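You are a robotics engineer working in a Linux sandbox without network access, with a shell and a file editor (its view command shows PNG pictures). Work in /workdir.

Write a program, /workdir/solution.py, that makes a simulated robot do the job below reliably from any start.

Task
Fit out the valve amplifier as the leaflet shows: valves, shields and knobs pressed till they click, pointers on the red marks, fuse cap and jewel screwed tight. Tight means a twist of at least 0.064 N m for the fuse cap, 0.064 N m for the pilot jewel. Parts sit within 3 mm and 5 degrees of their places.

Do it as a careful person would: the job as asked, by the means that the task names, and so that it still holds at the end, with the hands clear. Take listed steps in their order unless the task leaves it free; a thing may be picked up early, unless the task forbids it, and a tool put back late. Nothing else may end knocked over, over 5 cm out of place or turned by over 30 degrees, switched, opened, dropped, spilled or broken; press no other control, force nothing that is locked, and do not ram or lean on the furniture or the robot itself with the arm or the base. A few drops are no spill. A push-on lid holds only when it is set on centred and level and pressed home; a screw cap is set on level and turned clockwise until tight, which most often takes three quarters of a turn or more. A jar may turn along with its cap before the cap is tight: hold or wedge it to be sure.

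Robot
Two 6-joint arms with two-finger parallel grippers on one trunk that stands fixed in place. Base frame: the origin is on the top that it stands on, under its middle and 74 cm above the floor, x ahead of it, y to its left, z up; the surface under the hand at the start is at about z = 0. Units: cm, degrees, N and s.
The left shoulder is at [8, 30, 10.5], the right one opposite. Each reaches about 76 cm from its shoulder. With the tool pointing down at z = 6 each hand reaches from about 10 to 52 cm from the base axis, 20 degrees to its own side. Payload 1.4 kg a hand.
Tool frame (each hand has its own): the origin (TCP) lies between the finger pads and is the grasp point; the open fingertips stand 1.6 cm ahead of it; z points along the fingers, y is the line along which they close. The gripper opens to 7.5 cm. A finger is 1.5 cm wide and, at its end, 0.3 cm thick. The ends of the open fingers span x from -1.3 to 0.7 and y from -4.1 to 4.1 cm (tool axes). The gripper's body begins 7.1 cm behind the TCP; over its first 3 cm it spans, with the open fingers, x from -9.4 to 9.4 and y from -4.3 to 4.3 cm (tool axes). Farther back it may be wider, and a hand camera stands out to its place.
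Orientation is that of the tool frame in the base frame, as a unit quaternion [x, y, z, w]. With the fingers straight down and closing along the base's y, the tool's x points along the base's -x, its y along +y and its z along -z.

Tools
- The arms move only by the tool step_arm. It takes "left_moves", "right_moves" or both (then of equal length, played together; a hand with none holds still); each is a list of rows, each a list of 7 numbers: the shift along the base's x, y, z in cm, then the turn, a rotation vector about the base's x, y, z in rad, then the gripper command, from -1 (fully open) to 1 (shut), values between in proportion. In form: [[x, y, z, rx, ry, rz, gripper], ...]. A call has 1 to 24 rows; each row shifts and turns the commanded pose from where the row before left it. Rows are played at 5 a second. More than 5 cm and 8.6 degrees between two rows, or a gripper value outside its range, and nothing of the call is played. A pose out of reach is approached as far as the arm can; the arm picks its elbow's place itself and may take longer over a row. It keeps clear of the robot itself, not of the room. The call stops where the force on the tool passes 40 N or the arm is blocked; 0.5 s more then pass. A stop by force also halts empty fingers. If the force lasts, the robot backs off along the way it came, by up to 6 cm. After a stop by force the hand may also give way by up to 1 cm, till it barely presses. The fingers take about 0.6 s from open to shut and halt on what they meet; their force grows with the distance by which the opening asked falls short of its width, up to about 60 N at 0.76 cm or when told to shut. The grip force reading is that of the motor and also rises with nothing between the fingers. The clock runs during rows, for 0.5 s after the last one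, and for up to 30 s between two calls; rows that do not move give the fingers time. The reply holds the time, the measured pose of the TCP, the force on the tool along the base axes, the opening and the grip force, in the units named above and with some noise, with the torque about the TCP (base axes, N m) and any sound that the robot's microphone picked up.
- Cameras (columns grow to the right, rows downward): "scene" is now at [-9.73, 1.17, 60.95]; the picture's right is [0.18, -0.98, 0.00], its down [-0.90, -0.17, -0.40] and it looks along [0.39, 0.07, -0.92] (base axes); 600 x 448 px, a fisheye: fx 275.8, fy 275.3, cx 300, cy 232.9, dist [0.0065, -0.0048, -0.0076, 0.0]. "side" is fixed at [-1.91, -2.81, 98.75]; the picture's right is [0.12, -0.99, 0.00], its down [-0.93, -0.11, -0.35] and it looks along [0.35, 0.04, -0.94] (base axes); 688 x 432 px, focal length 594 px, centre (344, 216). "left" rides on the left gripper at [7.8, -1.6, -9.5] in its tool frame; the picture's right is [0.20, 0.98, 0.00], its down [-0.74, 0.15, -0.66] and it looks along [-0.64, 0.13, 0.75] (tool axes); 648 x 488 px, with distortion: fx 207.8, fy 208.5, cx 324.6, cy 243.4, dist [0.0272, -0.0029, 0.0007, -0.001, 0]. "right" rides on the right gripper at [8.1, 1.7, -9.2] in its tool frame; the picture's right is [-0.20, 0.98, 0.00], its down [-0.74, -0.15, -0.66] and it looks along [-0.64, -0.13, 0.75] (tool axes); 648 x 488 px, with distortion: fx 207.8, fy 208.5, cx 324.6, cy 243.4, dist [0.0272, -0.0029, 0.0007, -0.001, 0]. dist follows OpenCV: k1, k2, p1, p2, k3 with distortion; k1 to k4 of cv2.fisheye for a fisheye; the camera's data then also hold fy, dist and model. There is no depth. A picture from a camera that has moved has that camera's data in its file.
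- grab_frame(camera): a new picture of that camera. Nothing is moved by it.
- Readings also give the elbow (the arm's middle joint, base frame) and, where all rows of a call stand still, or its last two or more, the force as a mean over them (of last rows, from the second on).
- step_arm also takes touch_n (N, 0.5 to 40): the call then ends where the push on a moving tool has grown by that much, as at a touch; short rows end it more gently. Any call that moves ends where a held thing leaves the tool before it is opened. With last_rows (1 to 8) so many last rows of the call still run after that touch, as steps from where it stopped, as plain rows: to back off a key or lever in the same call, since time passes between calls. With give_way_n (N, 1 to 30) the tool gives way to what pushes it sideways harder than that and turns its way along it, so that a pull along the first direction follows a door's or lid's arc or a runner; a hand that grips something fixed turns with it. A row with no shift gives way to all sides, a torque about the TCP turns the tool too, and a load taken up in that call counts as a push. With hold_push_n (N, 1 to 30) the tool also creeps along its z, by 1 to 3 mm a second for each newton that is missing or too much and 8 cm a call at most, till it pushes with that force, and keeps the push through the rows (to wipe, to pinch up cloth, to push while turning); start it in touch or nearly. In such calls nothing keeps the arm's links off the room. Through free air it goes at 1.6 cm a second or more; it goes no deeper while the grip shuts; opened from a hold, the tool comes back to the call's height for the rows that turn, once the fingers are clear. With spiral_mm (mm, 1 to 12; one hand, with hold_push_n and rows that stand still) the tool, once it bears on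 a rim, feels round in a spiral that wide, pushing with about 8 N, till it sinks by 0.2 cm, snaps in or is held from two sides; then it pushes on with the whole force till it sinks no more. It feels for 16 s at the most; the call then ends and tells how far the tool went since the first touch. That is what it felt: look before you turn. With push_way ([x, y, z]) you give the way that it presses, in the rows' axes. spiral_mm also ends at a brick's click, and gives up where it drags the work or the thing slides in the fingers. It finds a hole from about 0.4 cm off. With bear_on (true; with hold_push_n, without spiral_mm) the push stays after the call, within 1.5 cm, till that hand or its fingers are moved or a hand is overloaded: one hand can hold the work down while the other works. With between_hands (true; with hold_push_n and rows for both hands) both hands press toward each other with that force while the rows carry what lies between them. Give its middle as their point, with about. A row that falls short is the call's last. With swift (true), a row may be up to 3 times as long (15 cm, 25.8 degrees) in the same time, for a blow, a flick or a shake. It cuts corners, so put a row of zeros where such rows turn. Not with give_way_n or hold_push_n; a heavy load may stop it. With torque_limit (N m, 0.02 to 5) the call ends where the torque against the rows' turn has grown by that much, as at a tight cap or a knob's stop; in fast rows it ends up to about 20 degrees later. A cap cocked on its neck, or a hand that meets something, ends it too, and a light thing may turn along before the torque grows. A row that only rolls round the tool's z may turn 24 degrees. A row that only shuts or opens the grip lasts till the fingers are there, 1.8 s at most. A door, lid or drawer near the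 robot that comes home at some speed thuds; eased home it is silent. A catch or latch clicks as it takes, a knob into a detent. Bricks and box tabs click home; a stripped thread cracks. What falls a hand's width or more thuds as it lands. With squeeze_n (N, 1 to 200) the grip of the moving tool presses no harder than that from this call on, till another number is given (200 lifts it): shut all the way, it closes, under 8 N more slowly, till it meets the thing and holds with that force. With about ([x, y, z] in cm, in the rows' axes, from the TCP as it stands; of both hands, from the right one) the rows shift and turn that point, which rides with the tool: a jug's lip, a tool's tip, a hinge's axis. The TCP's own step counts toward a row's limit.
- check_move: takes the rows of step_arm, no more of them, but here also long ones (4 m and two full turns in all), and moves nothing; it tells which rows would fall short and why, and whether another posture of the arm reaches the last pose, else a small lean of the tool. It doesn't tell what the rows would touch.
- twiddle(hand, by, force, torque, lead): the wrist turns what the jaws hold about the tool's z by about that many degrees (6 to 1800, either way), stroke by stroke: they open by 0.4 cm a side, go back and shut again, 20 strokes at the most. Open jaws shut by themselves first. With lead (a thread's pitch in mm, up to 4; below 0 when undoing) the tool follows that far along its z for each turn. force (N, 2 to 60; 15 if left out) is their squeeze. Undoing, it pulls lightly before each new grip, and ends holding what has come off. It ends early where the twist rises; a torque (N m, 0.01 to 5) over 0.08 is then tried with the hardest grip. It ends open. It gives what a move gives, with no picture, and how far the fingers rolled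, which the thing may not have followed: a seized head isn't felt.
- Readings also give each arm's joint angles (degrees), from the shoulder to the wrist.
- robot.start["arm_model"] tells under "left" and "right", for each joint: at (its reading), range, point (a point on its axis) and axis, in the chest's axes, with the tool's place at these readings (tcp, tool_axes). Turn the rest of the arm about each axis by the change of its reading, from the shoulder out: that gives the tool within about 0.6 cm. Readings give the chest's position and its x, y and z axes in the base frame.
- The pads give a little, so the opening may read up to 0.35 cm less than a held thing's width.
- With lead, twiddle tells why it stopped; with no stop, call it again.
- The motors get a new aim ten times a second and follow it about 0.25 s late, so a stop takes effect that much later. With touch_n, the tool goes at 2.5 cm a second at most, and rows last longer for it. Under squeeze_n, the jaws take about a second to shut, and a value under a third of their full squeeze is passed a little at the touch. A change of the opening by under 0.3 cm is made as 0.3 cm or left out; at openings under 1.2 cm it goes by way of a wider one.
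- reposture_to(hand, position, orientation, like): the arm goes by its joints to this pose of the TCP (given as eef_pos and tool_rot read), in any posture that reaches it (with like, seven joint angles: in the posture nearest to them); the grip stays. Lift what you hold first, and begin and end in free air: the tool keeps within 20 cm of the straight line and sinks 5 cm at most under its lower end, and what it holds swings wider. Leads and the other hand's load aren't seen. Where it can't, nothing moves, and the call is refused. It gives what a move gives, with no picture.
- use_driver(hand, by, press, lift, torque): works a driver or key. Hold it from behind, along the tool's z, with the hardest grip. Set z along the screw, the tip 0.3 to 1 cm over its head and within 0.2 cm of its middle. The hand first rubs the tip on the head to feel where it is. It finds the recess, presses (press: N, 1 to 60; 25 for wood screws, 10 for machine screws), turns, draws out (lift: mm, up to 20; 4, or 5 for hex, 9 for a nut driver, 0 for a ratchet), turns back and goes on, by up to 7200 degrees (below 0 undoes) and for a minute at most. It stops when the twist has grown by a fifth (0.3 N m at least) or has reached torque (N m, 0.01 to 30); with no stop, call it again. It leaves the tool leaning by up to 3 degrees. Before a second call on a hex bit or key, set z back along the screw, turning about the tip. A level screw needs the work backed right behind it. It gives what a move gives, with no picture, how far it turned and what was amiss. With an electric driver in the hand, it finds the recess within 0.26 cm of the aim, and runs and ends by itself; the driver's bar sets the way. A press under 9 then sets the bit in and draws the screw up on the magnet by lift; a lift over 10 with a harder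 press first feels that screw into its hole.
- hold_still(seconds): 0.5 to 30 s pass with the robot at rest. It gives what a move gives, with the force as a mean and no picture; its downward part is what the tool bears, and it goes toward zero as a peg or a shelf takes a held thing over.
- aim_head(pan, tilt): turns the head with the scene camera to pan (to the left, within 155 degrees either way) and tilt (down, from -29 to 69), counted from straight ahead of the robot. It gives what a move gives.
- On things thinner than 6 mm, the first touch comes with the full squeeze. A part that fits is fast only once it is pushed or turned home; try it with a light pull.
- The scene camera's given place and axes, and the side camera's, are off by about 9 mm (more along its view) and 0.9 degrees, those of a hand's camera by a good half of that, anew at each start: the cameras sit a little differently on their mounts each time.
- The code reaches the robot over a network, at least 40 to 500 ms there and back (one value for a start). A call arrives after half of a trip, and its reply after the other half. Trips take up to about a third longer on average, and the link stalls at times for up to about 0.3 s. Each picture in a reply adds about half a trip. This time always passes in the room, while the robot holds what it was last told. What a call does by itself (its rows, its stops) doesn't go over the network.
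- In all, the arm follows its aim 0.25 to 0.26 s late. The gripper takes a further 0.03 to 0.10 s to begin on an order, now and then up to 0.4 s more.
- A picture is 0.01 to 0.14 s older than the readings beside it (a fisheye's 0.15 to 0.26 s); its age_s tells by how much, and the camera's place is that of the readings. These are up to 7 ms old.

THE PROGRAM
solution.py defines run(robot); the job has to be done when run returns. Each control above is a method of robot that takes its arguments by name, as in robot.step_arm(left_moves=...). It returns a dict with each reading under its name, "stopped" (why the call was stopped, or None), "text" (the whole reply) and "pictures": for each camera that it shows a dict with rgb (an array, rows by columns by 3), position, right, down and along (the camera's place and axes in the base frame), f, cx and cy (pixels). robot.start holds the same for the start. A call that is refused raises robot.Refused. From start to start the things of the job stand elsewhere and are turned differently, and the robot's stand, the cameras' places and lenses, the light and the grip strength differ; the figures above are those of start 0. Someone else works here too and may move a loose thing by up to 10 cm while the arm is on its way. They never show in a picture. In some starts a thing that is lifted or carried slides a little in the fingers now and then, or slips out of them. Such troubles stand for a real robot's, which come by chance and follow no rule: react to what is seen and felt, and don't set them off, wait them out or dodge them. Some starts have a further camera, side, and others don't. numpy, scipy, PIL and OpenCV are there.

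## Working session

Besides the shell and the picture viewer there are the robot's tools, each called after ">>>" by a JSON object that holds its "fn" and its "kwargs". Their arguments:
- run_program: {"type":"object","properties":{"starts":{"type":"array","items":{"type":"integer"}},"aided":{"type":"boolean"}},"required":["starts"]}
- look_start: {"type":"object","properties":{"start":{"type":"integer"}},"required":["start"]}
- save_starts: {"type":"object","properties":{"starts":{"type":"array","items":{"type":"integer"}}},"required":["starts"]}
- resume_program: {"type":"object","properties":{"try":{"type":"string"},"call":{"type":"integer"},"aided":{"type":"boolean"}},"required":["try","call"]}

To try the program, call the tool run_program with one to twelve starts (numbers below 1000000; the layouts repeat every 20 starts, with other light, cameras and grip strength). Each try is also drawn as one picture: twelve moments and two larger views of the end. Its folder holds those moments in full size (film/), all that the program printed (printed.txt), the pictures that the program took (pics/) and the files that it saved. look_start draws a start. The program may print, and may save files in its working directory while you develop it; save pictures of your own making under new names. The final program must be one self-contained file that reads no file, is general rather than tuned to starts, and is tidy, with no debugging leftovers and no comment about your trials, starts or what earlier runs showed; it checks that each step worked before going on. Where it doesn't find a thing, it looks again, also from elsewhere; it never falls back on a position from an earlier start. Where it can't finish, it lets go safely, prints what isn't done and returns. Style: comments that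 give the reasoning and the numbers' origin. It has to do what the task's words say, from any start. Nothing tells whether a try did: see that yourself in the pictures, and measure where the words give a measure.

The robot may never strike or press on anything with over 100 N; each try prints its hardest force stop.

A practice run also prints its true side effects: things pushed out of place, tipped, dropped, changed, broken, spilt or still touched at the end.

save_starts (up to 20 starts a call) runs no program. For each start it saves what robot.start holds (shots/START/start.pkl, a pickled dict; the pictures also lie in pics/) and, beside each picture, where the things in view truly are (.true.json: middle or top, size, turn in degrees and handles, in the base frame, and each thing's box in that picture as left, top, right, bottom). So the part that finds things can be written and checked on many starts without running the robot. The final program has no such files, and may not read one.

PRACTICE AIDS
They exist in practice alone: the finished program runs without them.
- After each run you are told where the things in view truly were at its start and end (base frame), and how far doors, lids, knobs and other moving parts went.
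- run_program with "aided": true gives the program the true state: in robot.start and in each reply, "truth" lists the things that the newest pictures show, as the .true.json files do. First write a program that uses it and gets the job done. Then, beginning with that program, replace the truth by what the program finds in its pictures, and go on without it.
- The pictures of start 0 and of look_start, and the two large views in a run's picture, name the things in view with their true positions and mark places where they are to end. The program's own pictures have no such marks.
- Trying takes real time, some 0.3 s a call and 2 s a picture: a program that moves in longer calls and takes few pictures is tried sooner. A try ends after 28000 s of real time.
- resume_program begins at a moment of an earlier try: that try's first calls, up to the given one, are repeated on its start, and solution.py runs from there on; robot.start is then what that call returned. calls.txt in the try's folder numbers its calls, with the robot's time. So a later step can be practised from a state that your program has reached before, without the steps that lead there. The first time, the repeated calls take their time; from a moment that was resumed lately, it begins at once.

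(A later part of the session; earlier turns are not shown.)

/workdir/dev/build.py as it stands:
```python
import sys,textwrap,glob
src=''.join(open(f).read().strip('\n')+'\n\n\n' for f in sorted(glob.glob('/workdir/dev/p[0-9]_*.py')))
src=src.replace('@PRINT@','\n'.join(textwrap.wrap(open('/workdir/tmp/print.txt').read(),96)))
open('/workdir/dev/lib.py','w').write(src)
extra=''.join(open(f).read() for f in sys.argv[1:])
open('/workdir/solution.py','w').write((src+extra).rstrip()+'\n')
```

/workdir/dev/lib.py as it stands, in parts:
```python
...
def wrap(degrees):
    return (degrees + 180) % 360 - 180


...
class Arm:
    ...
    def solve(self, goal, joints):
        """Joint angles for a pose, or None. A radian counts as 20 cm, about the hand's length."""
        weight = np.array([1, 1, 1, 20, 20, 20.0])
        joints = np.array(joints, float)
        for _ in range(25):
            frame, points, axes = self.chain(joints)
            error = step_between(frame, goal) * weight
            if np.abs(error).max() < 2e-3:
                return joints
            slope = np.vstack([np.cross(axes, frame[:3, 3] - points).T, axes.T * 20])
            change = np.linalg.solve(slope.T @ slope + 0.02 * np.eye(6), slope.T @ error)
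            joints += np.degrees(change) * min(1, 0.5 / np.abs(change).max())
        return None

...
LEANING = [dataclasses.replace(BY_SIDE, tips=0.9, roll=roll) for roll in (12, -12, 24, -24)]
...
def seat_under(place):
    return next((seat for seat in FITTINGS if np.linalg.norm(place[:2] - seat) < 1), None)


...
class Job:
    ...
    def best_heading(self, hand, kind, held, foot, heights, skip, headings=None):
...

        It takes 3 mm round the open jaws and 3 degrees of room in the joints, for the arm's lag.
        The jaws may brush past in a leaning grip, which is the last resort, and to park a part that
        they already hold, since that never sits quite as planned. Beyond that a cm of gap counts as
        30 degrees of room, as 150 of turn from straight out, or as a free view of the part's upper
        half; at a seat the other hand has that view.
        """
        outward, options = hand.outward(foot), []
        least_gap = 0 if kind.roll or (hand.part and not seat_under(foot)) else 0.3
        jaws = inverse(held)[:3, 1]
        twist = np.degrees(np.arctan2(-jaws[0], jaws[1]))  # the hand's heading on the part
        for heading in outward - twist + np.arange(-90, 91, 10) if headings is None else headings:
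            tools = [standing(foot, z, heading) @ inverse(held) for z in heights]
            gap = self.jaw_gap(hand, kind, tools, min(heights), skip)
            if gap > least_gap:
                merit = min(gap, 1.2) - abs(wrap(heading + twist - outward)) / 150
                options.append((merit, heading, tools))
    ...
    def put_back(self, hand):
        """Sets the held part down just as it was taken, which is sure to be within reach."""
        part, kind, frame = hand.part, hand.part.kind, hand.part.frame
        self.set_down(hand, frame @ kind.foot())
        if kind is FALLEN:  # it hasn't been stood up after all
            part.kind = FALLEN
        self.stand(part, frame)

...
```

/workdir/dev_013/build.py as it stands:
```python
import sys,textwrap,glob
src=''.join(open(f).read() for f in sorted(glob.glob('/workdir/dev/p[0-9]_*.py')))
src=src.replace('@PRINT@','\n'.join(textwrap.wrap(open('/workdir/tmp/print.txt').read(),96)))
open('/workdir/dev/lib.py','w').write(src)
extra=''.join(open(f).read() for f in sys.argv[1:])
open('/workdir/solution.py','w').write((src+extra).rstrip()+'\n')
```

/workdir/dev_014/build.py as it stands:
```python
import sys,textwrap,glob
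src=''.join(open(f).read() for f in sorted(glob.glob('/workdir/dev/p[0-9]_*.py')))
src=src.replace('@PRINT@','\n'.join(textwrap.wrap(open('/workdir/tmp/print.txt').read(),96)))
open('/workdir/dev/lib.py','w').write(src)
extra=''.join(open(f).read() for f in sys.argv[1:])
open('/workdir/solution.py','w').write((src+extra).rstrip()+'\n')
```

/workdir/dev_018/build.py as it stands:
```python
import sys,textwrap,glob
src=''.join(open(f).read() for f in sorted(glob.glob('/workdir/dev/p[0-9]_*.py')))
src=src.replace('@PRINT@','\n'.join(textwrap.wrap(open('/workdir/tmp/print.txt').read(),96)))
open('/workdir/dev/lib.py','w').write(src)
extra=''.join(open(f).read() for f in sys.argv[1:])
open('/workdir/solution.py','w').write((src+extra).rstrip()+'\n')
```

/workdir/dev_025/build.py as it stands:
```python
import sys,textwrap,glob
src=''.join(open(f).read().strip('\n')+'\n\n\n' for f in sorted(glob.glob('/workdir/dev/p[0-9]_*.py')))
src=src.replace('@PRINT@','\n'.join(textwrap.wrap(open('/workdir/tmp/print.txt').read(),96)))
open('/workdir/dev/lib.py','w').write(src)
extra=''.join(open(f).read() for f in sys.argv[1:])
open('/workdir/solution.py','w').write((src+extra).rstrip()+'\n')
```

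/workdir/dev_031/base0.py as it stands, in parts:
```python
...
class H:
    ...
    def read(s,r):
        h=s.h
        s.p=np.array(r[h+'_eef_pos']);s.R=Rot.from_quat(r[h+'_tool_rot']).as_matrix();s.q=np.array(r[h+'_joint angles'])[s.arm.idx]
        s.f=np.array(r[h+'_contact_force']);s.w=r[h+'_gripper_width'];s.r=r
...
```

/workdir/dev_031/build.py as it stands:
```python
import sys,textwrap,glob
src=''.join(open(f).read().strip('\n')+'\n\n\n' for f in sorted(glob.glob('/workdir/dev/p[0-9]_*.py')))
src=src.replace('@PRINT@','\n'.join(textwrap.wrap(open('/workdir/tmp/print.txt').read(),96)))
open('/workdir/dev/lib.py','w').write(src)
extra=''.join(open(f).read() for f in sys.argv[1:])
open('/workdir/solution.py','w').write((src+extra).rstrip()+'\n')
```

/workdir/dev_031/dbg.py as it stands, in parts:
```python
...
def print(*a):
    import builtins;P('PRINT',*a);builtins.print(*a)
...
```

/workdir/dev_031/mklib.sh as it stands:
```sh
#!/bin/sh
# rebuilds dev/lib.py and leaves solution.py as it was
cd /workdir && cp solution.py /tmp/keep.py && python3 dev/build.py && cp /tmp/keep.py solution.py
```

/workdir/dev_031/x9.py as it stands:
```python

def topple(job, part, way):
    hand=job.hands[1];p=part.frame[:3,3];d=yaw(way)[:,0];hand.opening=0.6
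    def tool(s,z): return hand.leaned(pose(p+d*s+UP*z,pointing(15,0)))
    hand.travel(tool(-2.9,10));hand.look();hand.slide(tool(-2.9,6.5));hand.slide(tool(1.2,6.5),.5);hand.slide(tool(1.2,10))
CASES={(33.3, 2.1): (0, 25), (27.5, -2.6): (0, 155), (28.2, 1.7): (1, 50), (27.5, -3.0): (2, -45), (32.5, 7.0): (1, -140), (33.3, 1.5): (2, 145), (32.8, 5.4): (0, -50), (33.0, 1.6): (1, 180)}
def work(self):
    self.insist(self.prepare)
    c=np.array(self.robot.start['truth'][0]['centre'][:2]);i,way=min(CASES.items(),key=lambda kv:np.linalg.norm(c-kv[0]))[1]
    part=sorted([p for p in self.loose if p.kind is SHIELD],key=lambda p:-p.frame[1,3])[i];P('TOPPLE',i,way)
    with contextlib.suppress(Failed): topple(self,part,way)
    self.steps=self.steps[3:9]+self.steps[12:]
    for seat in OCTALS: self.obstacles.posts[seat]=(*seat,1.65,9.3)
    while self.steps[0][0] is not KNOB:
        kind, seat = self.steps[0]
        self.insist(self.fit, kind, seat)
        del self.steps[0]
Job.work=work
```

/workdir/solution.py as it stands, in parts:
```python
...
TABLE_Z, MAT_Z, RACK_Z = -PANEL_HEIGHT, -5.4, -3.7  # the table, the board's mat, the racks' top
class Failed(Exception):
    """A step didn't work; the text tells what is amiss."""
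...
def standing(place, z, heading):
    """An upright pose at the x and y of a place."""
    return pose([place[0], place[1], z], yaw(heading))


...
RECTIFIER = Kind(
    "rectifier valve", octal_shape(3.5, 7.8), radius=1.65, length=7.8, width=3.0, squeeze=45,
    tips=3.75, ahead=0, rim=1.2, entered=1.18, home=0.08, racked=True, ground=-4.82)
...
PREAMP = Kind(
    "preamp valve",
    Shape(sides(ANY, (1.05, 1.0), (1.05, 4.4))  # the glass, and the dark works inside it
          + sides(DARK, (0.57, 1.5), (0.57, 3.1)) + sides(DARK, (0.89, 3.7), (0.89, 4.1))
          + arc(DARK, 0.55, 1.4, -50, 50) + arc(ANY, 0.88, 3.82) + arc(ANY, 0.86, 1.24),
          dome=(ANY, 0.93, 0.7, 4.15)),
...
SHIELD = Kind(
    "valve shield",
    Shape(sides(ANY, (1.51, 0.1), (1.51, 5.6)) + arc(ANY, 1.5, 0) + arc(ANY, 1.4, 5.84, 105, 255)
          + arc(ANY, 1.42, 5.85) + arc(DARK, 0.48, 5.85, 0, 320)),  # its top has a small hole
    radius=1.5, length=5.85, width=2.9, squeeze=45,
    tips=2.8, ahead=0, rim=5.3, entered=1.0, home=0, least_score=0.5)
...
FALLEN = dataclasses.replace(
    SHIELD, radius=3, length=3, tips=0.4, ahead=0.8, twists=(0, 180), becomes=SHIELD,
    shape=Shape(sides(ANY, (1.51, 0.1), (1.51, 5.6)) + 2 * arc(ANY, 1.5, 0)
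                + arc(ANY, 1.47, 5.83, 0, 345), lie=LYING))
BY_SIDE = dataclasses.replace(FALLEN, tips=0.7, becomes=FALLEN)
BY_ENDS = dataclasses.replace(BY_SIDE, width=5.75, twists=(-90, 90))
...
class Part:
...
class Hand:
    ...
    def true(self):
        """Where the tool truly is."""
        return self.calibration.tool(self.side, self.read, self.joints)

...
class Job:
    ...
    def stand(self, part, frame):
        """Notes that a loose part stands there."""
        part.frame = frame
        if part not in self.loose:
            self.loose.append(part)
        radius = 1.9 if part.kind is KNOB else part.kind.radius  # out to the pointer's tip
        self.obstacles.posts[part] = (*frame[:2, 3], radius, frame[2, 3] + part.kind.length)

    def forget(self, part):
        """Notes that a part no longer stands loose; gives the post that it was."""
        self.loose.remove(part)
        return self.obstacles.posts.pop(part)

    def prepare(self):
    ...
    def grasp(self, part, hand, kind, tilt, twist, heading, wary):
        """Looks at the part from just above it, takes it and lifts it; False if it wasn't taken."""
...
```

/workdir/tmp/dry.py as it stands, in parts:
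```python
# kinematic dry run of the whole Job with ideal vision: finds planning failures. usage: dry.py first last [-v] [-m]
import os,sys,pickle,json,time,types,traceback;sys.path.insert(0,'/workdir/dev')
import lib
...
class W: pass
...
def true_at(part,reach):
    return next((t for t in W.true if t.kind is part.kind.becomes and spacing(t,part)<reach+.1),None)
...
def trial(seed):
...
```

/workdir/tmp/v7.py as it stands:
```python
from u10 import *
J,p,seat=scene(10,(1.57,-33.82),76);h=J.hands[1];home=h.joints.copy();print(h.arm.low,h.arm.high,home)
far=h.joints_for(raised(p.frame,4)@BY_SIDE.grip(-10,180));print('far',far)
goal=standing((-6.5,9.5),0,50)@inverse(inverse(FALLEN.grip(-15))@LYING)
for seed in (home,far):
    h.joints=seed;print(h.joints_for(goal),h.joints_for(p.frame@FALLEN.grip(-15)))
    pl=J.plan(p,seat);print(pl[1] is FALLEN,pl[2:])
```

```bash
cd /workdir && python3 - <<'EOF'
def sub(path, old, new):
    s=open(path).read(); assert s.count(old)==1,(path,old,s.count(old)); open(path,'w').write(s.replace(old,new))
sub('dev/p1_core.py','''                return joints
            slope''','''                return wrap(joints)  # the search may have gone the long way round
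            slope''')
sub('dev/p5_job.py','(hand.part and not seat_under(foot))','(held is hand.held and not seat_under(foot))')
EOF
bash dev/mklib.sh; cd tmp; python3 v7.py; mkdir -p old && python3 - <<'EOF'
s=open('/workdir/sol_025.py').read();open('/workdir/tmp/old/lib.py','w').write(s)
s=open('/workdir/tmp/dry.py').read().replace("/workdir/dev","/workdir/tmp/old");open('/workdir/tmp/dry_old.py','w').write(s)
EOF
(timeout 520 python3 dry_old.py 0 12 -m -v > d1.txt &) ; timeout 520 python3 dry.py 0 12 -m -v > d2.txt; sleep 20; grep -c "^ok" d1.txt d2.txt; diff <(sed 's/ [0-9]*s / /' d1.txt) <(sed 's/ [0-9]*s / /' d2.txt) | cut -c1-220 | head -40
```

```text
[-148.  -88.    2.  -88.    2. -118.] [173. 118. 175.  88. 178. 118.] [ 0.5 26.  73.2 83.1 89.6  0.8]
far [-28.    7.9 110.   64.6  80.3  75.8]
[ 67.8  -3.2 148.3 -39.4 107.2   4.8] [  3.2  13.1 115.7  55.7 104.3 -72.2]
True (-15, 0, np.float64(76.0))
[ 67.8  -3.2 148.3 -39.4 107.2   4.8] [  3.2  13.1 115.7  55.7 104.3 -72.2]
True (-15, 0, np.float64(76.0))
d1.txt:12
d2.txt:12
```

```bash
cd /workdir && python3 - <<'EOF'
import re
s=open('dev/x9.py').read()
s=re.sub(r"CASES=\{.*\}","CASES={(33.3, 2.1): (0, 25), (27.5, -2.6): (0, 155), (28.2, 1.7): (1, -130), (27.5, -3.0): (1, 140), (32.5, -3.0): (1, 150), (32.6, 2.5): (2, -165), (32.5, 2.0): (1, -120), (32.9, 1.1): (0, -130)}",s)
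open('dev/x9.py','w').write(s)
EOF
python3 dev/build.py dev/dbg.py dev/x9.py && python3 -m py_compile solution.py
```

```text
(no output)
```

>>> {"fn": "run_program", "kwargs": {"starts": [0,5,7,8,10,14,3,19], "aided": true}}

```text
start 0: the program ran to its end; ended at 1264 s after 420 calls; force stops 0; side effects: none; picture: runs/033_start0/film.png
truly, at the start (base frame, cm): amplifier chassis middle [33.3, 2.1, 6.4], turned -91.0 degrees; mains fuse middle [35.8, 33.1, 2.7], turned -91.0 degrees; rectifier valve middle [35.7, 26.6, 5.6], turned -91.0 degrees; power valve middle [42.3, 33.0, 6.3], turned -91.0 degrees; power valve middle [42.2, 26.5, 6.3], turned -91.0 degrees; preamp valve middle [41.9, -21.5, 3.8], turned -91.0 degrees; preamp valve middle [41.8, -26.5, 3.8], turned -91.0 degrees; preamp valve middle [41.7, -31.5, 3.8], turned -91.0 degrees; valve shield middle [34.4, -19.4, 4.0], turned -91.0 degrees; valve shield middle [34.3, -25.6, 4.0], turned -91.0 degrees; valve shield middle [34.2, -31.8, 4.0], turned -91.0 degrees; fuse cap middle [28.1, 32.2, 2.5], turned -91.0 degrees; pilot jewel middle [28.0, 25.7, 2.1], turned -91.0 degrees; pointer knob middle [27.4, -18.8, 2.2], turned -56.0 degrees; pointer knob middle [27.3, -25.3, 2.2], turned -141.0 degrees; pointer knob middle [27.3, -31.3, 2.2], turned -76.0 degrees
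truly, at the end (base frame, cm): amplifier chassis middle [33.3, 2.1, 6.4], turned -91.0 degrees; mains fuse middle [35.8, 33.1, 2.7], turned -91.0 degrees; rectifier valve middle [35.7, 26.6, 5.6], turned -91.0 degrees; power valve middle [42.3, 33.0, 6.3], turned -91.0 degrees; power valve middle [42.2, 26.5, 6.3], turned -91.0 degrees; preamp valve middle [33.0, 7.9, 9.3], turned -89.0 degrees; preamp valve middle [32.9, 2.1, 9.3], turned -105.0 degrees; preamp valve middle [32.7, -3.6, 9.3], turned -83.0 degrees; valve shield middle [38.0, -16.1, 2.6], turned 104.0 degrees; valve shield middle [33.0, 7.9, 9.4], turned -94.0 degrees; valve shield middle [32.9, 2.1, 9.4], turned -90.0 degrees; fuse cap middle [28.1, 32.2, 2.5], turned -91.0 degrees; pilot jewel middle [28.0, 25.7, 2.1], turned -91.0 degrees; pointer knob middle [27.4, -18.8, 2.2], turned -56.0 degrees; pointer knob middle [27.3, -25.3, 2.2], turned -141.0 degrees; pointer knob middle [27.3, -31.3, 2.2], turned -76.0 degrees
Trying again: no valve shield that can be taken is in sight
Giving up: no valve shield that can be taken is in sight.
Not done: valve shield, pointer knob, pointer knob, pointer knob.

start 5: the program ran to its end; ended at 646 s after 301 calls; force stops 0; side effects: none; picture: runs/033_start5/film.png
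truly, at the start (base frame, cm): amplifier chassis middle [27.5, -2.6, 6.4], turned -91.0 degrees; mains fuse middle [30.2, 28.3, 2.7], turned -91.0 degrees; rectifier valve middle [30.1, 21.8, 5.6], turned -91.0 degrees; power valve middle [36.7, 28.1, 6.3], turned -91.0 degrees; power valve middle [36.6, 21.6, 6.3], turned -91.0 degrees; preamp valve middle [35.9, -26.4, 3.8], turned -91.0 degrees; preamp valve middle [35.8, -31.4, 3.8], turned -91.0 degrees; preamp valve middle [35.6, -36.4, 3.8], turned -91.0 degrees; valve shield middle [28.4, -24.2, 4.0], turned -91.0 degrees; valve shield middle [28.3, -30.4, 4.0], turned -91.0 degrees; valve shield middle [28.1, -36.6, 4.0], turned -91.0 degrees; fuse cap middle [22.5, 27.5, 2.5], turned -91.0 degrees; pilot jewel middle [22.3, 21.0, 2.1], turned -91.0 degrees; pointer knob middle [21.4, -23.6, 2.2], turned -56.0 degrees; pointer knob middle [21.2, -30.1, 2.2], turned -141.0 degrees; pointer knob middle [21.2, -36.0, 2.2], turned -76.0 degrees
truly, at the end (base frame, cm): amplifier chassis middle [27.5, -2.6, 6.4], turned -91.0 degrees; rectifier valve middle [30.1, 21.8, 5.6], turned -91.0 degrees; power valve middle [36.7, 28.1, 6.3], turned -91.0 degrees; power valve middle [36.6, 21.6, 6.3], turned -91.0 degrees; preamp valve middle [27.2, 3.2, 9.3], turned -90.0 degrees; preamp valve middle [27.0, -2.7, 9.3], turned -84.0 degrees; preamp valve middle [26.9, -8.4, 9.3], turned -71.0 degrees; valve shield middle [26.9, -8.4, 9.4], turned 171.0 degrees; valve shield middle [27.2, 3.2, 9.4], turned -55.0 degrees; valve shield middle [27.1, -2.6, 9.4], turned -31.0 degrees; fuse cap middle [22.5, 27.5, 2.5], turned -91.0 degrees; pilot jewel middle [22.4, 21.0, 2.1], turned -91.0 degrees; pointer knob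 middle [21.4, -23.6, 2.2], turned -58.0 degrees; pointer knob middle [21.3, -30.1, 2.2], turned -141.0 degrees; pointer knob middle [21.2, -36.0, 2.2], turned -76.0 degrees; amplifier job board middle [29.0, -2.7, 1.5], turned -91.0 degrees
Not done: pointer knob, pointer knob, pointer knob.

start 7: the program ran to its end; ended at 705 s after 294 calls; force stops 0; side effects: none; picture: runs/033_start7/film.png
truly, at the start (base frame, cm): amplifier chassis middle [28.2, 1.7, 6.4], turned -92.0 degrees; mains fuse middle [31.2, 32.7, 2.7], turned -92.0 degrees; rectifier valve middle [31.0, 26.2, 5.6], turned -92.0 degrees; power valve middle [37.7, 32.4, 6.3], turned -92.0 degrees; power valve middle [37.5, 25.9, 6.3], turned -92.0 degrees; preamp valve middle [36.4, -22.0, 3.8], turned -92.0 degrees; preamp valve middle [36.2, -27.0, 3.8], turned -92.0 degrees; preamp valve middle [36.1, -32.0, 3.8], turned -92.0 degrees; valve shield middle [29.0, -19.8, 4.0], turned -92.0 degrees; valve shield middle [28.8, -26.0, 4.0], turned -92.0 degrees; valve shield middle [28.6, -32.2, 4.0], turned -92.0 degrees; fuse cap middle [23.5, 31.9, 2.5], turned -92.0 degrees; pilot jewel middle [23.3, 25.4, 2.1], turned -92.0 degrees; pointer knob middle [22.0, -19.1, 2.2], turned -57.0 degrees; pointer knob middle [21.7, -25.6, 2.2], turned -142.0 degrees; pointer knob middle [21.6, -31.6, 2.2], turned -77.0 degrees
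truly, at the end (base frame, cm): amplifier chassis middle [28.2, 1.7, 6.4], turned -92.0 degrees; rectifier valve middle [31.0, 26.2, 5.6], turned -92.0 degrees; power valve middle [37.7, 32.5, 6.3], turned -91.0 degrees; power valve middle [37.5, 25.9, 6.3], turned -92.0 degrees; preamp valve middle [28.0, 7.6, 9.3], turned -87.0 degrees; preamp valve middle [27.8, 1.8, 9.3], turned -91.0 degrees; preamp valve middle [27.6, -4.0, 9.3], turned -76.0 degrees; valve shield middle [28.0, 7.6, 9.4], turned -105.0 degrees; valve shield middle [27.6, -4.0, 9.4], turned -155.0 degrees; valve shield middle [27.8, 1.8, 9.4], turned -39.0 degrees; fuse cap middle [23.5, 31.9, 2.5], turned -92.0 degrees; pilot jewel middle [23.3, 25.4, 2.1], turned -92.0 degrees; pointer knob middle [22.0, -19.1, 2.2], turned -57.0 degrees; pointer knob middle [21.7, -25.6, 2.2], turned -142.0 degrees; pointer knob middle [21.6, -31.6, 2.2], turned -77.0 degrees; amplifier job board middle [29.7, 1.7, 1.5], turned -92.0 degrees
Not done: pointer knob, pointer knob, pointer knob.

start 8: the program ran to its end; ended at 559 s after 273 calls; force stops 0; side effects: none; picture: runs/033_start8/film.png
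truly, at the start (base frame, cm): amplifier chassis middle [27.5, -3.0, 6.4], turned -90.0 degrees; mains fuse middle [29.5, 28.0, 2.7], turned -90.0 degrees; rectifier valve middle [29.5, 21.5, 5.6], turned -90.0 degrees; power valve middle [36.0, 28.0, 6.3], turned -90.0 degrees; power valve middle [36.0, 21.5, 6.3], turned -90.0 degrees; preamp valve middle [36.5, -26.5, 3.8], turned -90.0 degrees; preamp valve middle [36.5, -31.5, 3.8], turned -90.0 degrees; preamp valve middle [36.5, -36.5, 3.8], turned -90.0 degrees; valve shield middle [29.0, -24.5, 4.0], turned -90.0 degrees; valve shield middle [29.0, -30.7, 4.0], turned -90.0 degrees; valve shield middle [29.0, -36.9, 4.0], turned -90.0 degrees; fuse cap middle [21.8, 27.0, 2.5], turned -90.0 degrees; pilot jewel middle [21.8, 20.5, 2.1], turned -90.0 degrees; pointer knob middle [22.0, -24.1, 2.2], turned -55.0 degrees; pointer knob middle [21.9, -30.6, 2.2], turned -140.0 degrees; pointer knob middle [22.0, -36.5, 2.2], turned -75.0 degrees
truly, at the end (base frame, cm): amplifier chassis middle [27.5, -3.0, 6.4], turned -90.0 degrees; rectifier valve middle [29.5, 21.5, 5.6], turned -90.0 degrees; power valve middle [36.0, 28.0, 6.3], turned -90.0 degrees; power valve middle [36.0, 21.5, 6.3], turned -90.0 degrees; preamp valve middle [27.1, 2.8, 9.3], turned -80.0 degrees; preamp valve middle [27.1, -3.0, 9.3], turned -76.0 degrees; preamp valve middle [27.1, -8.8, 9.3], turned -65.0 degrees; valve shield middle [27.1, 2.8, 9.4], turned -88.0 degrees; valve shield middle [27.1, -8.8, 9.4], turned -35.0 degrees; valve shield middle [27.1, -3.0, 9.4], turned -63.0 degrees; fuse cap middle [21.8, 27.0, 2.5], turned -90.0 degrees; pilot jewel middle [21.8, 20.5, 2.1], turned -90.0 degrees; pointer knob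 middle [22.0, -24.1, 2.2], turned -55.0 degrees; pointer knob middle [21.7, -30.7, 2.2], turned -143.0 degrees; pointer knob middle [22.0, -36.5, 2.2], turned -75.0 degrees; amplifier job board middle [29.0, -3.0, 1.5], turned -90.0 degrees
Not done: pointer knob, pointer knob, pointer knob.

start 10: the program ran to its end; ended at 566 s after 292 calls; force stops 0; side effects: none; picture: runs/033_start10/film.png
truly, at the start (base frame, cm): amplifier chassis middle [32.5, -3.0, 6.4], turned -90.0 degrees; mains fuse middle [34.5, 28.0, 2.7], turned -90.0 degrees; rectifier valve middle [34.5, 21.5, 5.6], turned -90.0 degrees; power valve middle [41.0, 28.0, 6.3], turned -90.0 degrees; power valve middle [41.0, 21.5, 6.3], turned -90.0 degrees; preamp valve middle [41.5, -26.5, 3.8], turned -90.0 degrees; preamp valve middle [41.5, -31.5, 3.8], turned -90.0 degrees; preamp valve middle [41.5, -36.5, 3.8], turned -90.0 degrees; valve shield middle [34.0, -24.5, 4.0], turned -90.0 degrees; valve shield middle [34.0, -30.7, 4.0], turned -90.0 degrees; valve shield middle [34.0, -36.9, 4.0], turned -90.0 degrees; fuse cap middle [26.8, 27.0, 2.5], turned -90.0 degrees; pilot jewel middle [26.8, 20.5, 2.1], turned -90.0 degrees; pointer knob middle [27.0, -24.1, 2.2], turned -55.0 degrees; pointer knob middle [26.9, -30.6, 2.2], turned -140.0 degrees; pointer knob middle [27.0, -36.5, 2.2], turned -75.0 degrees
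truly, at the end (base frame, cm): amplifier chassis middle [32.5, -3.0, 6.4], turned -90.0 degrees; rectifier valve middle [34.5, 21.5, 5.6], turned -90.0 degrees; power valve middle [41.0, 28.0, 6.3], turned -90.0 degrees; power valve middle [41.0, 21.5, 6.3], turned -90.0 degrees; preamp valve middle [32.1, 2.8, 9.3], turned -76.0 degrees; preamp valve middle [32.1, -3.0, 9.3], turned -72.0 degrees; valve shield middle [32.1, 2.8, 9.4], turned -82.0 degrees; valve shield middle [32.1, -8.8, 9.4], turned -119.0 degrees; valve shield middle [32.1, -3.0, 9.4], turned -62.0 degrees; fuse cap middle [26.8, 27.0, 2.5], turned -90.0 degrees; pilot jewel middle [26.8, 20.5, 2.1], turned -90.0 degrees; pointer knob middle [27.0, -24.1, 2.2], turned -55.0 degrees; pointer knob middle [26.8, -30.6, 2.2], turned -142.0 degrees; pointer knob middle [27.0, -36.5, 2.2], turned -75.0 degrees; amplifier job board middle [34.0, -3.0, 1.5], turned -90.0 degrees; amplifier leaflet middle [61.6, -1.9, 13.3], turned -92.0 degrees
Not done: pointer knob, pointer knob, pointer knob.

start 14: the program ran to its end; ended at 833 s after 292 calls; force stops 0; side effects: va shield2 on the floor; picture: runs/033_start14/film.png
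truly, at the start (base frame, cm): amplifier chassis middle [32.6, 2.5, 6.4], turned -90.0 degrees; mains fuse middle [34.8, 33.4, 2.7], turned -90.0 degrees; rectifier valve middle [34.7, 26.9, 5.6], turned -90.0 degrees; power valve middle [41.3, 33.4, 6.3], turned -90.0 degrees; power valve middle [41.2, 26.9, 6.3], turned -90.0 degrees; preamp valve middle [41.5, -21.1, 3.8], turned -90.0 degrees; preamp valve middle [41.4, -26.1, 3.8], turned -90.0 degrees; preamp valve middle [41.4, -31.1, 3.8], turned -90.0 degrees; valve shield middle [34.0, -19.0, 4.0], turned -90.0 degrees; valve shield middle [34.0, -25.2, 4.0], turned -90.0 degrees; valve shield middle [33.9, -31.4, 4.0], turned -90.0 degrees; fuse cap middle [27.1, 32.5, 2.5], turned -90.0 degrees; pilot jewel middle [27.0, 26.0, 2.1], turned -90.0 degrees; pointer knob middle [27.0, -18.6, 2.2], turned -55.0 degrees; pointer knob middle [26.9, -25.1, 2.2], turned -140.0 degrees; pointer knob middle [26.9, -31.0, 2.2], turned -75.0 degrees
truly, at the end (base frame, cm): amplifier chassis middle [32.6, 2.5, 6.4], turned -90.0 degrees; mains fuse middle [34.8, 33.4, 2.7], turned -90.0 degrees; rectifier valve middle [34.7, 26.9, 5.6], turned -90.0 degrees; power valve middle [41.3, 33.4, 6.3], turned -90.0 degrees; power valve middle [41.2, 26.9, 6.3], turned -90.0 degrees; preamp valve middle [32.3, 8.3, 9.3], turned -78.0 degrees; preamp valve middle [32.2, 2.5, 9.3], turned -84.0 degrees; preamp valve middle [32.1, -3.3, 9.3], turned -70.0 degrees; valve shield middle [32.2, 8.3, 9.4], turned -86.0 degrees; valve shield middle [32.2, 2.5, 9.4], turned -98.0 degrees; valve shield middle [31.8, -71.8, -72.5], turned 168.0 degrees; fuse cap middle [27.1, 32.5, 2.5], turned -90.0 degrees; pilot jewel middle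 [27.0, 26.0, 2.1], turned -90.0 degrees; pointer knob middle [27.0, -18.6, 2.2], turned -55.0 degrees; pointer knob middle [26.9, -25.1, 2.2], turned -140.0 degrees; pointer knob middle [26.9, -31.0, 2.2], turned -75.0 degrees
Trying again: no valve shield that can be taken is in sight
Giving up: no valve shield that can be taken is in sight.
Not done: valve shield, pointer knob, pointer knob, pointer knob.

start 3: the program ran to its end; ended at 603 s after 282 calls; force stops 0; side effects: none; picture: runs/033_start3/film.png
truly, at the start (base frame, cm): amplifier chassis middle [32.5, 2.0, 6.4], turned -90.0 degrees; mains fuse middle [34.5, 33.0, 2.7], turned -90.0 degrees; rectifier valve middle [34.5, 26.5, 5.6], turned -90.0 degrees; power valve middle [41.0, 33.0, 6.3], turned -90.0 degrees; power valve middle [41.0, 26.5, 6.3], turned -90.0 degrees; preamp valve middle [41.5, -21.5, 3.8], turned -90.0 degrees; preamp valve middle [41.5, -26.5, 3.8], turned -90.0 degrees; preamp valve middle [41.5, -31.5, 3.8], turned -90.0 degrees; valve shield middle [34.0, -19.5, 4.0], turned -90.0 degrees; valve shield middle [34.0, -25.7, 4.0], turned -90.0 degrees; valve shield middle [34.0, -31.9, 4.0], turned -90.0 degrees; fuse cap middle [26.8, 32.0, 2.5], turned -90.0 degrees; pilot jewel middle [26.8, 25.5, 2.1], turned -90.0 degrees; pointer knob middle [27.0, -19.1, 2.2], turned -55.0 degrees; pointer knob middle [26.9, -25.6, 2.2], turned -140.0 degrees; pointer knob middle [27.0, -31.5, 2.2], turned -75.0 degrees
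truly, at the end (base frame, cm): amplifier chassis middle [32.5, 2.0, 6.4], turned -90.0 degrees; rectifier valve middle [34.5, 26.5, 5.6], turned -90.0 degrees; power valve middle [41.0, 33.0, 6.3], turned -90.0 degrees; power valve middle [41.0, 26.5, 6.3], turned -90.0 degrees; preamp valve middle [32.1, 7.8, 9.3], turned -87.0 degrees; preamp valve middle [32.1, 2.0, 9.3], turned -75.0 degrees; preamp valve middle [32.1, -3.8, 9.3], turned -71.0 degrees; valve shield middle [32.1, 7.8, 9.4], turned -91.0 degrees; valve shield middle [32.1, -3.8, 9.4], turned 5.0 degrees; valve shield middle [32.1, 2.0, 9.4], turned -74.0 degrees; fuse cap middle [26.8, 32.0, 2.5], turned -90.0 degrees; pilot jewel middle [26.8, 25.5, 2.1], turned -90.0 degrees; pointer knob middle [27.0, -19.1, 2.2], turned -55.0 degrees; pointer knob middle [27.0, -25.6, 2.2], turned -140.0 degrees; pointer knob middle [27.0, -31.5, 2.2], turned -75.0 degrees; amplifier job board middle [34.0, 2.0, 1.5], turned -90.0 degrees
Not done: pointer knob, pointer knob, pointer knob.

start 19: the program ran to its end; ended at 621 s after 286 calls; force stops 0; side effects: none; picture: runs/033_start19/film.png
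truly, at the start (base frame, cm): amplifier chassis middle [32.9, 1.1, 6.4], turned -89.0 degrees; mains fuse middle [34.6, 32.1, 2.7], turned -89.0 degrees; rectifier valve middle [34.6, 25.6, 5.6], turned -89.0 degrees; power valve middle [41.1, 32.2, 6.3], turned -89.0 degrees; power valve middle [41.1, 25.7, 6.3], turned -89.0 degrees; preamp valve middle [42.1, -22.3, 3.8], turned -89.0 degrees; preamp valve middle [42.1, -27.3, 3.8], turned -89.0 degrees; preamp valve middle [42.2, -32.3, 3.8], turned -89.0 degrees; valve shield middle [34.6, -20.4, 4.0], turned -89.0 degrees; valve shield middle [34.6, -26.6, 4.0], turned -89.0 degrees; valve shield middle [34.7, -32.8, 4.0], turned -89.0 degrees; fuse cap middle [26.9, 31.1, 2.5], turned -89.0 degrees; pilot jewel middle [26.9, 24.6, 2.1], turned -89.0 degrees; pointer knob middle [27.6, -20.0, 2.2], turned -54.0 degrees; pointer knob middle [27.6, -26.5, 2.2], turned -139.0 degrees; pointer knob middle [27.7, -32.5, 2.2], turned -74.0 degrees
truly, at the end (base frame, cm): amplifier chassis middle [32.9, 1.1, 6.4], turned -89.0 degrees; rectifier valve middle [34.6, 25.6, 5.6], turned -89.0 degrees; power valve middle [41.1, 32.2, 6.3], turned -89.0 degrees; power valve middle [41.1, 25.7, 6.3], turned -89.0 degrees; preamp valve middle [32.4, 6.9, 9.3], turned -88.0 degrees; preamp valve middle [32.5, 1.1, 9.3], turned -45.0 degrees; preamp valve middle [32.5, -4.7, 9.3], turned -73.0 degrees; valve shield middle [32.5, -4.7, 9.4], turned -23.0 degrees; valve shield middle [32.4, 6.9, 9.4], turned -102.0 degrees; valve shield middle [32.5, 1.1, 9.4], turned -73.0 degrees; fuse cap middle [26.9, 31.1, 2.5], turned -89.0 degrees; pilot jewel middle [26.9, 24.6, 2.1], turned -89.0 degrees; pointer knob middle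 [27.6, -20.0, 2.2], turned -54.0 degrees; pointer knob middle [27.6, -26.5, 2.2], turned -139.0 degrees; pointer knob middle [27.7, -32.5, 2.2], turned -74.0 degrees; amplifier job board middle [34.4, 1.1, 1.5], turned -89.0 degrees
Not done: pointer knob, pointer knob, pointer knob.
```

```bash
cd /workdir; cp sol_025.py solution.py; md5sum solution.py; for s in 0 5 7 8 10 14 3 19; do echo "== $s"; grep "TOPPLE\|find_top\|grasp .*SPARE\|set_down\|PRINT\|stopped\|refused\|out of reach\|Traceback" runs/033_start$s/out.txt | cut -c1-170 | head -14; done; grep "survey" runs/033_start0/out.txt | tail -9 | grep -o "~\?FALLEN[-0-9]* \[[^]]*\] [0-9.]*" | head -20
```

```text
ec8d6f42f6549df984c78179a6d41b3d  solution.py
== 0
   77 TOPPLE 0 25
  518  find_top 236 eye [-12.26 -27.67   4.35] cos -0.87 closed, open [0.21 0.77] heading 16
  585  find_top 254 eye [-12.23 -27.59   4.28] cos -0.87 closed, open [0.28 0.77] heading 16
  652  find_top 272 eye [-12.45 -27.66   4.18] cos -0.88 closed, open [0.22 0.75] heading 16
  831 PRINT Trying again: no valve shield that can be taken is in sight
  913  find_top 333 eye [-12.44 -27.61   4.17] cos -0.88 closed, open [0.21 0.75] heading 16
  980  find_top 351 eye [-12.55 -27.61   4.2 ] cos -0.88 closed, open [0.2  0.76] heading 16
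 1048  find_top 369 eye [-12.58 -27.57   4.24] cos -0.88 closed, open [0.23 0.81] heading 16
 1228 PRINT Giving up: no valve shield that can be taken is in sight.
 1264 PRINT Not done: valve shield, pointer knob, pointer knob, pointer knob.
== 5
   75 TOPPLE 0 155
  496  find_top 234 eye [-17.29 -13.75   9.93] cos 0.72 closed, open [0.88 0.23] heading 160
  496  grasp right 0 160 SPARE 180 [ -2.27 -19.16  -5.4 ]
  512  set_down 242 [  1.25 -33.91  -5.48] -105
  529  grasp right -15 -105 SPARE 0 [  1.25 -33.91  -5.48]
  554  set_down 258 [-6.5  9.5  0. ] 51
  646 PRINT Not done: pointer knob, pointer knob, pointer knob.
== 7
   85 TOPPLE 1 -130
  550  find_top 232 eye [  9.32 -14.1    9.69] cos -0.78 closed, open [0.32 0.69] heading -136
  550  grasp right 50 -136 SPARE 180 [ -1.51 -30.76  -5.4 ]
  581  set_down 241 [  1.61 -33.99  -5.45] 95
  704 PRINT Not done: pointer knob, pointer knob, pointer knob.
== 8
   71 TOPPLE 1 140
  444  find_top 219 eye [  8.06 -35.63   6.95] cos -0.70 closed, open [0.5  0.79] heading 156
  444  grasp right 45 156 SPARE 180 [ -1.84 -23.96  -5.4 ]
  470  set_down 228 [  1.54 -33.81  -5.41] 73
  559 PRINT Not done: pointer knob, pointer knob, pointer knob.
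== 10
   65 TOPPLE 1 150
  430  find_top 227 eye [  7.43 -31.57   6.79] cos -0.68 closed, open [0.4  0.74] heading 156
  430  grasp right 30 156 SPARE 180 [ -2.08 -24.48  -5.4 ]
  450  set_down 235 [  1.56 -21.37  -5.53] -80
  466  grasp right -15 -80 SPARE 0 [  1.56 -21.37  -5.53]
  487  set_down 251 [-6.5  9.5  0. ] 50
  566 PRINT Not done: pointer knob, pointer knob, pointer knob.
== 14
   81 TOPPLE 2 -165
  602 PRINT Trying again: no valve shield that can be taken is in sight
  796 PRINT Giving up: no valve shield that can be taken is in sight.
  833 PRINT Not done: valve shield, pointer knob, pointer knob, pointer knob.
== 3
   75 TOPPLE 1 -120
  488  find_top 229 eye [  8.19 -13.7   10.56] cos -0.78 closed, open [0.26 0.71] heading -120
  488  grasp right 45 -120 SPARE 180 [ -1.59 -30.97  -5.4 ]
  517  set_down 238 [ -6.5 -12.5   0. ] -45
  603 PRINT Not done: pointer knob, pointer knob, pointer knob.
== 19
   76 TOPPLE 0 -130
  315    ! 148 step_arm ['the right tool went since the first touch: [-0.05, -0.04, -0.17]', 'stopped in row 1 (right hand): it sank and bears again, or is held from two 
  506  find_top 233 eye [ 0.52 -9.15  9.72] cos -0.56 closed, open [0.29 0.62] heading -136
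  506  grasp right 50 -136 SPARE 180 [ -1.7  -24.37  -5.4 ]
  529  set_down 241 [ -6.5 -12.5   0. ] -49
  620 PRINT Not done: pointer knob, pointer knob, pointer knob.
FALLEN16 [  4.8 -18.2] 0.62
~FALLEN-167 [  5.7 -17.8] 0.53
~FALLEN-87 [ 10.5 -32.8] 0.44
~FALLEN-87 [  9.3 -32.3] 0.42
FALLEN16 [  4.8 -18.2] 0.55
~FALLEN-167 [  5.7 -17.8] 0.46
~FALLEN-87 [ 10.5 -32.8] 0.44
~FALLEN16 [  4.8 -18.2] 0.46
~FALLEN-87 [ 10.5 -32.8] 0.44
~FALLEN-87 [  9.3 -32.3] 0.42
~FALLEN16 [  4.8 -18.2] 0.46
~FALLEN-87 [ 10.5 -32.8] 0.45
```

```bash
cd /workdir && python3 dev/build.py && cp solution.py sol_034.py && cp -r dev dev_034 && python3 -m py_compile solution.py && md5sum solution.py && wc -l solution.py && awk 'length>100' solution.py | wc -l; grep -n "open(\|pickle\|truth\|P(" solution.py | head; python3 -m pyflakes solution.py 2>&1 | head; diff sol_025.py solution.py | cut -c1-110
```

```text
670d74fc50600444c756c10a1241666d  solution.py
2020 solution.py
0
python3.13: No module named pyflakes
140c140
<                 return joints
---
>                 return wrap(joints)  # the search may have gone the long way round
746a747
>     roll: float = 0            # degrees by which the hand leans sideways round a lying part
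758c759,763
<         return pose(UP * (self.tips + over_tips) - axes[:, 2] * self.ahead, axes)
---
>         return self.rolled() @ pose(UP * (self.tips + over_tips) - axes[:, 2] * self.ahead, axes)
> 
>     def rolled(self):
>         """The roll about a lying shield's axis; being round, it needn't be rolled back later."""
>         return LYING @ pose(np.zeros(3), yaw(self.roll)) @ inverse(LYING)
762c767
<         return self.shape.lie if self is FALLEN else np.eye(4)
---
>         return LYING if self is FALLEN else self.rolled()
766c771,772
<         return round(self.width + (0.9 if self is KNOB else 1.2 if self.twists else 1.7), 1)
---
>         cramped = self is KNOB or self.roll
>         return round(self.width + (0.9 if cramped else 1.2 if self.twists else 1.7), 1)
825c831,832
< # there is no room for that, it is first moved as it lies, held by its side or by its ends.
---
> # there is no room for that, it is first moved as it lies, held by its side or by its ends. Beside
> # something tall the hand leans away: each 12 degrees take the palm 1.5 cm aside.
833a841
> LEANING = [dataclasses.replace(BY_SIDE, tips=0.9, roll=roll) for roll in (12, -12, 24, -24)]
863,871c871,875
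< def top_end_ahead(views, frame, hide):
<     """Whether a fallen shield's closed end is toward the frame's x; views that face an end tell."""
<     votes, near = 0, frame @ upright(level_grid((-0.4, 0.4), (-0.4, 0.4), 0, 10))
<     for view in views:
<         closed, hollow = (end.score([view], near, hide).max() for end in (CLOSED_END, OPEN_END))
<         cosine = facing(frame, view)
<         lead = closed - hollow - 0.1  # the smaller ring is the likelier to fit by chance
<         votes += lead * np.sign(cosine) * max(abs(cosine) - 0.25, 0)
<     return votes > 0
---
> def shows_closed_end(view, frame, hide):
>     """Whether the end of a fallen shield that is toward the camera is the closed one."""
>     near = frame @ upright(level_grid((-0.7, 0.7), (-0.7, 0.7), 0, 10))
>     closed, hollow = (end.score([view], near, hide).max() for end in (CLOSED_END, OPEN_END))
>     return closed > hollow + 0.1  # the smaller ring is the likelier to fit by chance
904d907
<         frame = standing(place, z, turns[best])
907,909c910
<         if kind is FALLEN and not top_end_ahead(views, frame, hide):
<             frame = frame @ HALF_TURN
<         parts.append(Part(kind, frame, score))
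---
>         parts.append(Part(kind, standing(place, z, turns[best]), score))
1295a1297,1314
>     def take_stand(self, options, postures=()):
>         """Brings the camera to the best place that it can get to, and gives that place.
> 
>         An option is a merit, the place and the tool's axes. The hand stays clear of the other arm,
>         also when that goes on to the joint angles in `postures`.
>         """
>         self.opening, postures = 1.5, [self.other.joints, *postures]
>         for _, eye, axes in sorted(options, key=lambda option: -option[0]):
>             goal = pose(eye - axes @ self.calibration.seat(self.side)[:3, 3], axes)
>             if self.gap(carry(goal, hand_points(self.opening))) > 2:
>                 joints = self.joints_for(goal)
>                 if (self.arm.room(joints) > 3
>                         and all(self.apart(joints, others) > 3 for others in postures)
>                         and (path := self.way_to(joints))):
>                     self.move(path)
>                     return eye
>         raise Failed(f"the {self.side} hand finds no place to watch from")
> 
1428c1447,1450
<         self.seen_by.update({find.kind: hand for find in finds if find in self.loose})
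---
>         for part in [find for find in finds if find in self.loose]:
>             self.seen_by[part.kind] = hand
>             if part.kind is FALLEN:
>                 self.find_top(hand, part)
1487,1488c1509,1512
<         Beyond that a cm of gap counts as 30 degrees of room, as 150 of turn from straight out, or
<         as a free view of the part's upper half; at a seat the other hand has that view.
---
>         The jaws may brush past in a leaning grip, which is the last resort, and to park a part that
>         they already hold, since that never sits quite as planned. Beyond that a cm of gap counts as
>         30 degrees of room, as 150 of turn from straight out, or as a free view of the part's upper
>         half; at a seat the other hand has that view.
1490a1515
>         least_gap = 0 if kind.roll or (held is hand.held and not seat_under(foot)) else 0.3
1496c1521
<             if gap > 0.3:
---
>             if gap > least_gap:
1545,1546c1570,1571
<         ways += [(True, way, range(-20, 35, 10)) for way in (SKIRT, BY_SIDE, BY_ENDS)
<                  if way.becomes is kind]
---
>         ways += [(True, way, range(-20, 45 if way.roll else 35, 10))
>                  for way in (SKIRT, BY_SIDE, BY_ENDS, *LEANING) if way.becomes is kind]
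1642,1655c1667,1688
<             axes = pointing(30, -watcher.sign * (bearing - 40))
<             goal = pose(eye - axes @ self.calibration.seat(watcher.side)[:3, 3], axes)
<             options.append((merit, eye, goal))
<         watcher.opening = 1.5
<         postures = [holder.joints] + [holder.need_joints(tool) for tool in tools]
<         for _, eye, goal in sorted(options, key=lambda option: -option[0]):
<             if watcher.gap(carry(goal, hand_points(watcher.opening))) > 2:
<                 joints = watcher.joints_for(goal)
<                 if (watcher.arm.room(joints) > 3
<                         and all(watcher.apart(joints, others) > 3 for others in postures)
<                         and (path := watcher.way_to(joints))):
<                     watcher.move(path)
<                     return eye
<         raise Failed(f"the {watcher.side} hand finds no place to watch from")
---
>             options.append((merit, eye, pointing(30, -watcher.sign * (bearing - 40))))
>         return watcher.take_stand(options, [holder.need_joints(tool) for tool in tools])
> 
>     def find_top(self, hand, part):
>         """Turns a fallen shield's frame so that its x is toward the closed end.
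> 
>         At a slant, the mouth's dark slit looks like the hole in the top. So the camera goes where
>         it faces either end most squarely, with a centimetre free round its line of sight.
>         """
>         places = itertools.product((part.frame, part.frame @ HALF_TURN), range(135, 226, 15),
>                                    (9, 13, 17), (8, 11, 14))
>         options = []
>         for frame, swing, distance, height in places:
>             end, bearing = carry(frame @ LYING, UP * SHIELD.length), heading_of(frame) + swing
>             eye = end - yaw(bearing)[:, 0] * distance + UP * height
>             free = self.obstacles.gap(np.linspace(end, eye, 20), [part])
>             merit = unit(eye - end) @ frame[:3, 0] + min(free, 1) / 2
>             options += [(merit, eye, pointing(30, bearing + past)) for past in (-35, 35)]
>         hand.take_stand(options)
>         view, hide = hand.look(), self.hiding(FALLEN, part.frame[:3, 3], [part])
>         if shows_closed_end(view, part.frame, hide) != (facing(part.frame, view) > 0):
>             part.frame = part.frame @ HALF_TURN
1688c1721
<                 raise Failed(f"no {kind.name} is in sight")
---
>                 raise Failed(f"no {kind.name} that can be taken is in sight")
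1776c1809
<         hand.travel(tool(3.5))
---
>         hand.travel(hand.leaned(tool(3.5)))
1780a1814,1829
>     def put_back(self, hand):
>         """Sets the held part down just as it was taken, which is sure to be within reach."""
>         part, kind, frame = hand.part, hand.part.kind, hand.part.frame
>         self.set_down(hand, frame @ kind.foot())
>         if kind is FALLEN:  # it hasn't been stood up after all
>             part.kind = FALLEN
>         self.stand(part, frame)
> 
>     def park(self, hand):
>         """Sets the held part down where it is easiest to take anew, or else back where it was."""
>         spot = self.spot_to_park(hand, hand.part, hand.part.kind, hand.held)[1]
>         if spot is None:
>             self.put_back(hand)
>         else:
>             self.set_down(hand, spot)
> 
1889,1890c1938
<             spot = self.spot_to_park(hand, hand.part, hand.part.kind, hand.held)[1]
<             self.set_down(hand, hand.part.frame if spot is None else spot)
---
>             self.park(hand)
1947c1995
<             self.set_down(hand, hand.part.frame)
---
>             self.put_back(hand)
1951,1952c1999
<                 spot = self.spot_to_park(hand, hand.part, hand.part.kind, hand.held)[1]
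<                 self.set_down(hand, hand.part.frame if spot is None else spot)
---
>                 self.park(hand)
```

```bash
cd /workdir/tmp && cat > v8.py <<'EOF'
from dry import *
mode=sys.argv[1]
if mode=='giveup':   # a held part that never goes in has to be put back and let go
    def set_on(j,hand,seat,heading): raise Failed('forced')
    Job.set_on=set_on;trial(0);print([(h.part,h.width) for h in W.job.hands],[(p.kind.name,p.frame[:3,3]) for p in W.job.loose if p.kind is RECTIFIER])
else:                # each grip on a lying shield is put back as it was taken
    def work(j):
        j.prepare();p=[x for x in j.loose if x.kind is SHIELD][1];h=j.hands[1];W.step='t'
        for x in [x for x in j.loose if x.kind in (SHIELD,PREAMP) and x is not p]: j.forget(x)
        t=true_at(p,1);W.true=[x for x in W.true if x.kind not in (SHIELD,PREAMP)];F=standing((2,-28),MAT_Z,10)
        Job.is_as_known=lambda *a:True
        for way,tilt,tw in ((FALLEN,-15,0),(BY_SIDE,10,0),(LEANING[2],10,0),(BY_ENDS,10,-90)):
            p.kind=FALLEN;j.stand(p,F);W.true.append(Part(FALLEN.becomes.becomes if way is FALLEN else FALLEN,F))
            assert j.grasp(p,h,way,tilt,tw,10,False);j.put_back(h);W.true.pop()
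            sys.stdout.write(f'{p.kind is FALLEN} {np.allclose(p.frame,F)} {h.part} {h.width:.1f} {h.true()[:3,3]}\n')
        j.steps=[]
    Job.work=work;trial(0)
EOF
(timeout 120 python3 v8.py giveup > d1.txt 2>&1 &); timeout 120 python3 v8.py lying 2>&1 | cut -c1-400; sleep 8; cut -c1-500 d1.txt; md5sum /workdir/solution.py
```

```text
True True None 4.1 [  2.2 -28.    0.7]
True True None 4.1 [  1.9 -28.    0.5]
True True None 3.8 [  1.9 -28.5   0.6]
True True None 7.0 [  2.  -27.9   0.5]
ok   0 [33.3  2.1 -0.8] calls 61 parks 4 apart 9.0  gap -0.3 t right 2s 
FAIL 0 [33.3  2.1 -0.8] calls 31 parks 1 apart 9.0  gap 0.8 rectifier valve5.8 left 3s [rectifier valve5.8] Trying again: forced. | [rectifier valve5.8] Trying again: forced. | [rectifier valve5.8] Trying again: forced. | [rectifier valve5.8] Giving up: forced. | [rectifier valve5.8] Not done: rectifier valve, power valve, power valve, preamp valve, preamp valve, preamp valve, valve shield, valve shield, valve shield, fuse, fuse cap, pilot jewel, pointer knob, pointer knob, pointer knob.
[(None, 4.7), (None, 7.5)] [('rectifier valve', array([ 2. , 24.4, -4.8]))]
670d74fc50600444c756c10a1241666d  /workdir/solution.py
```

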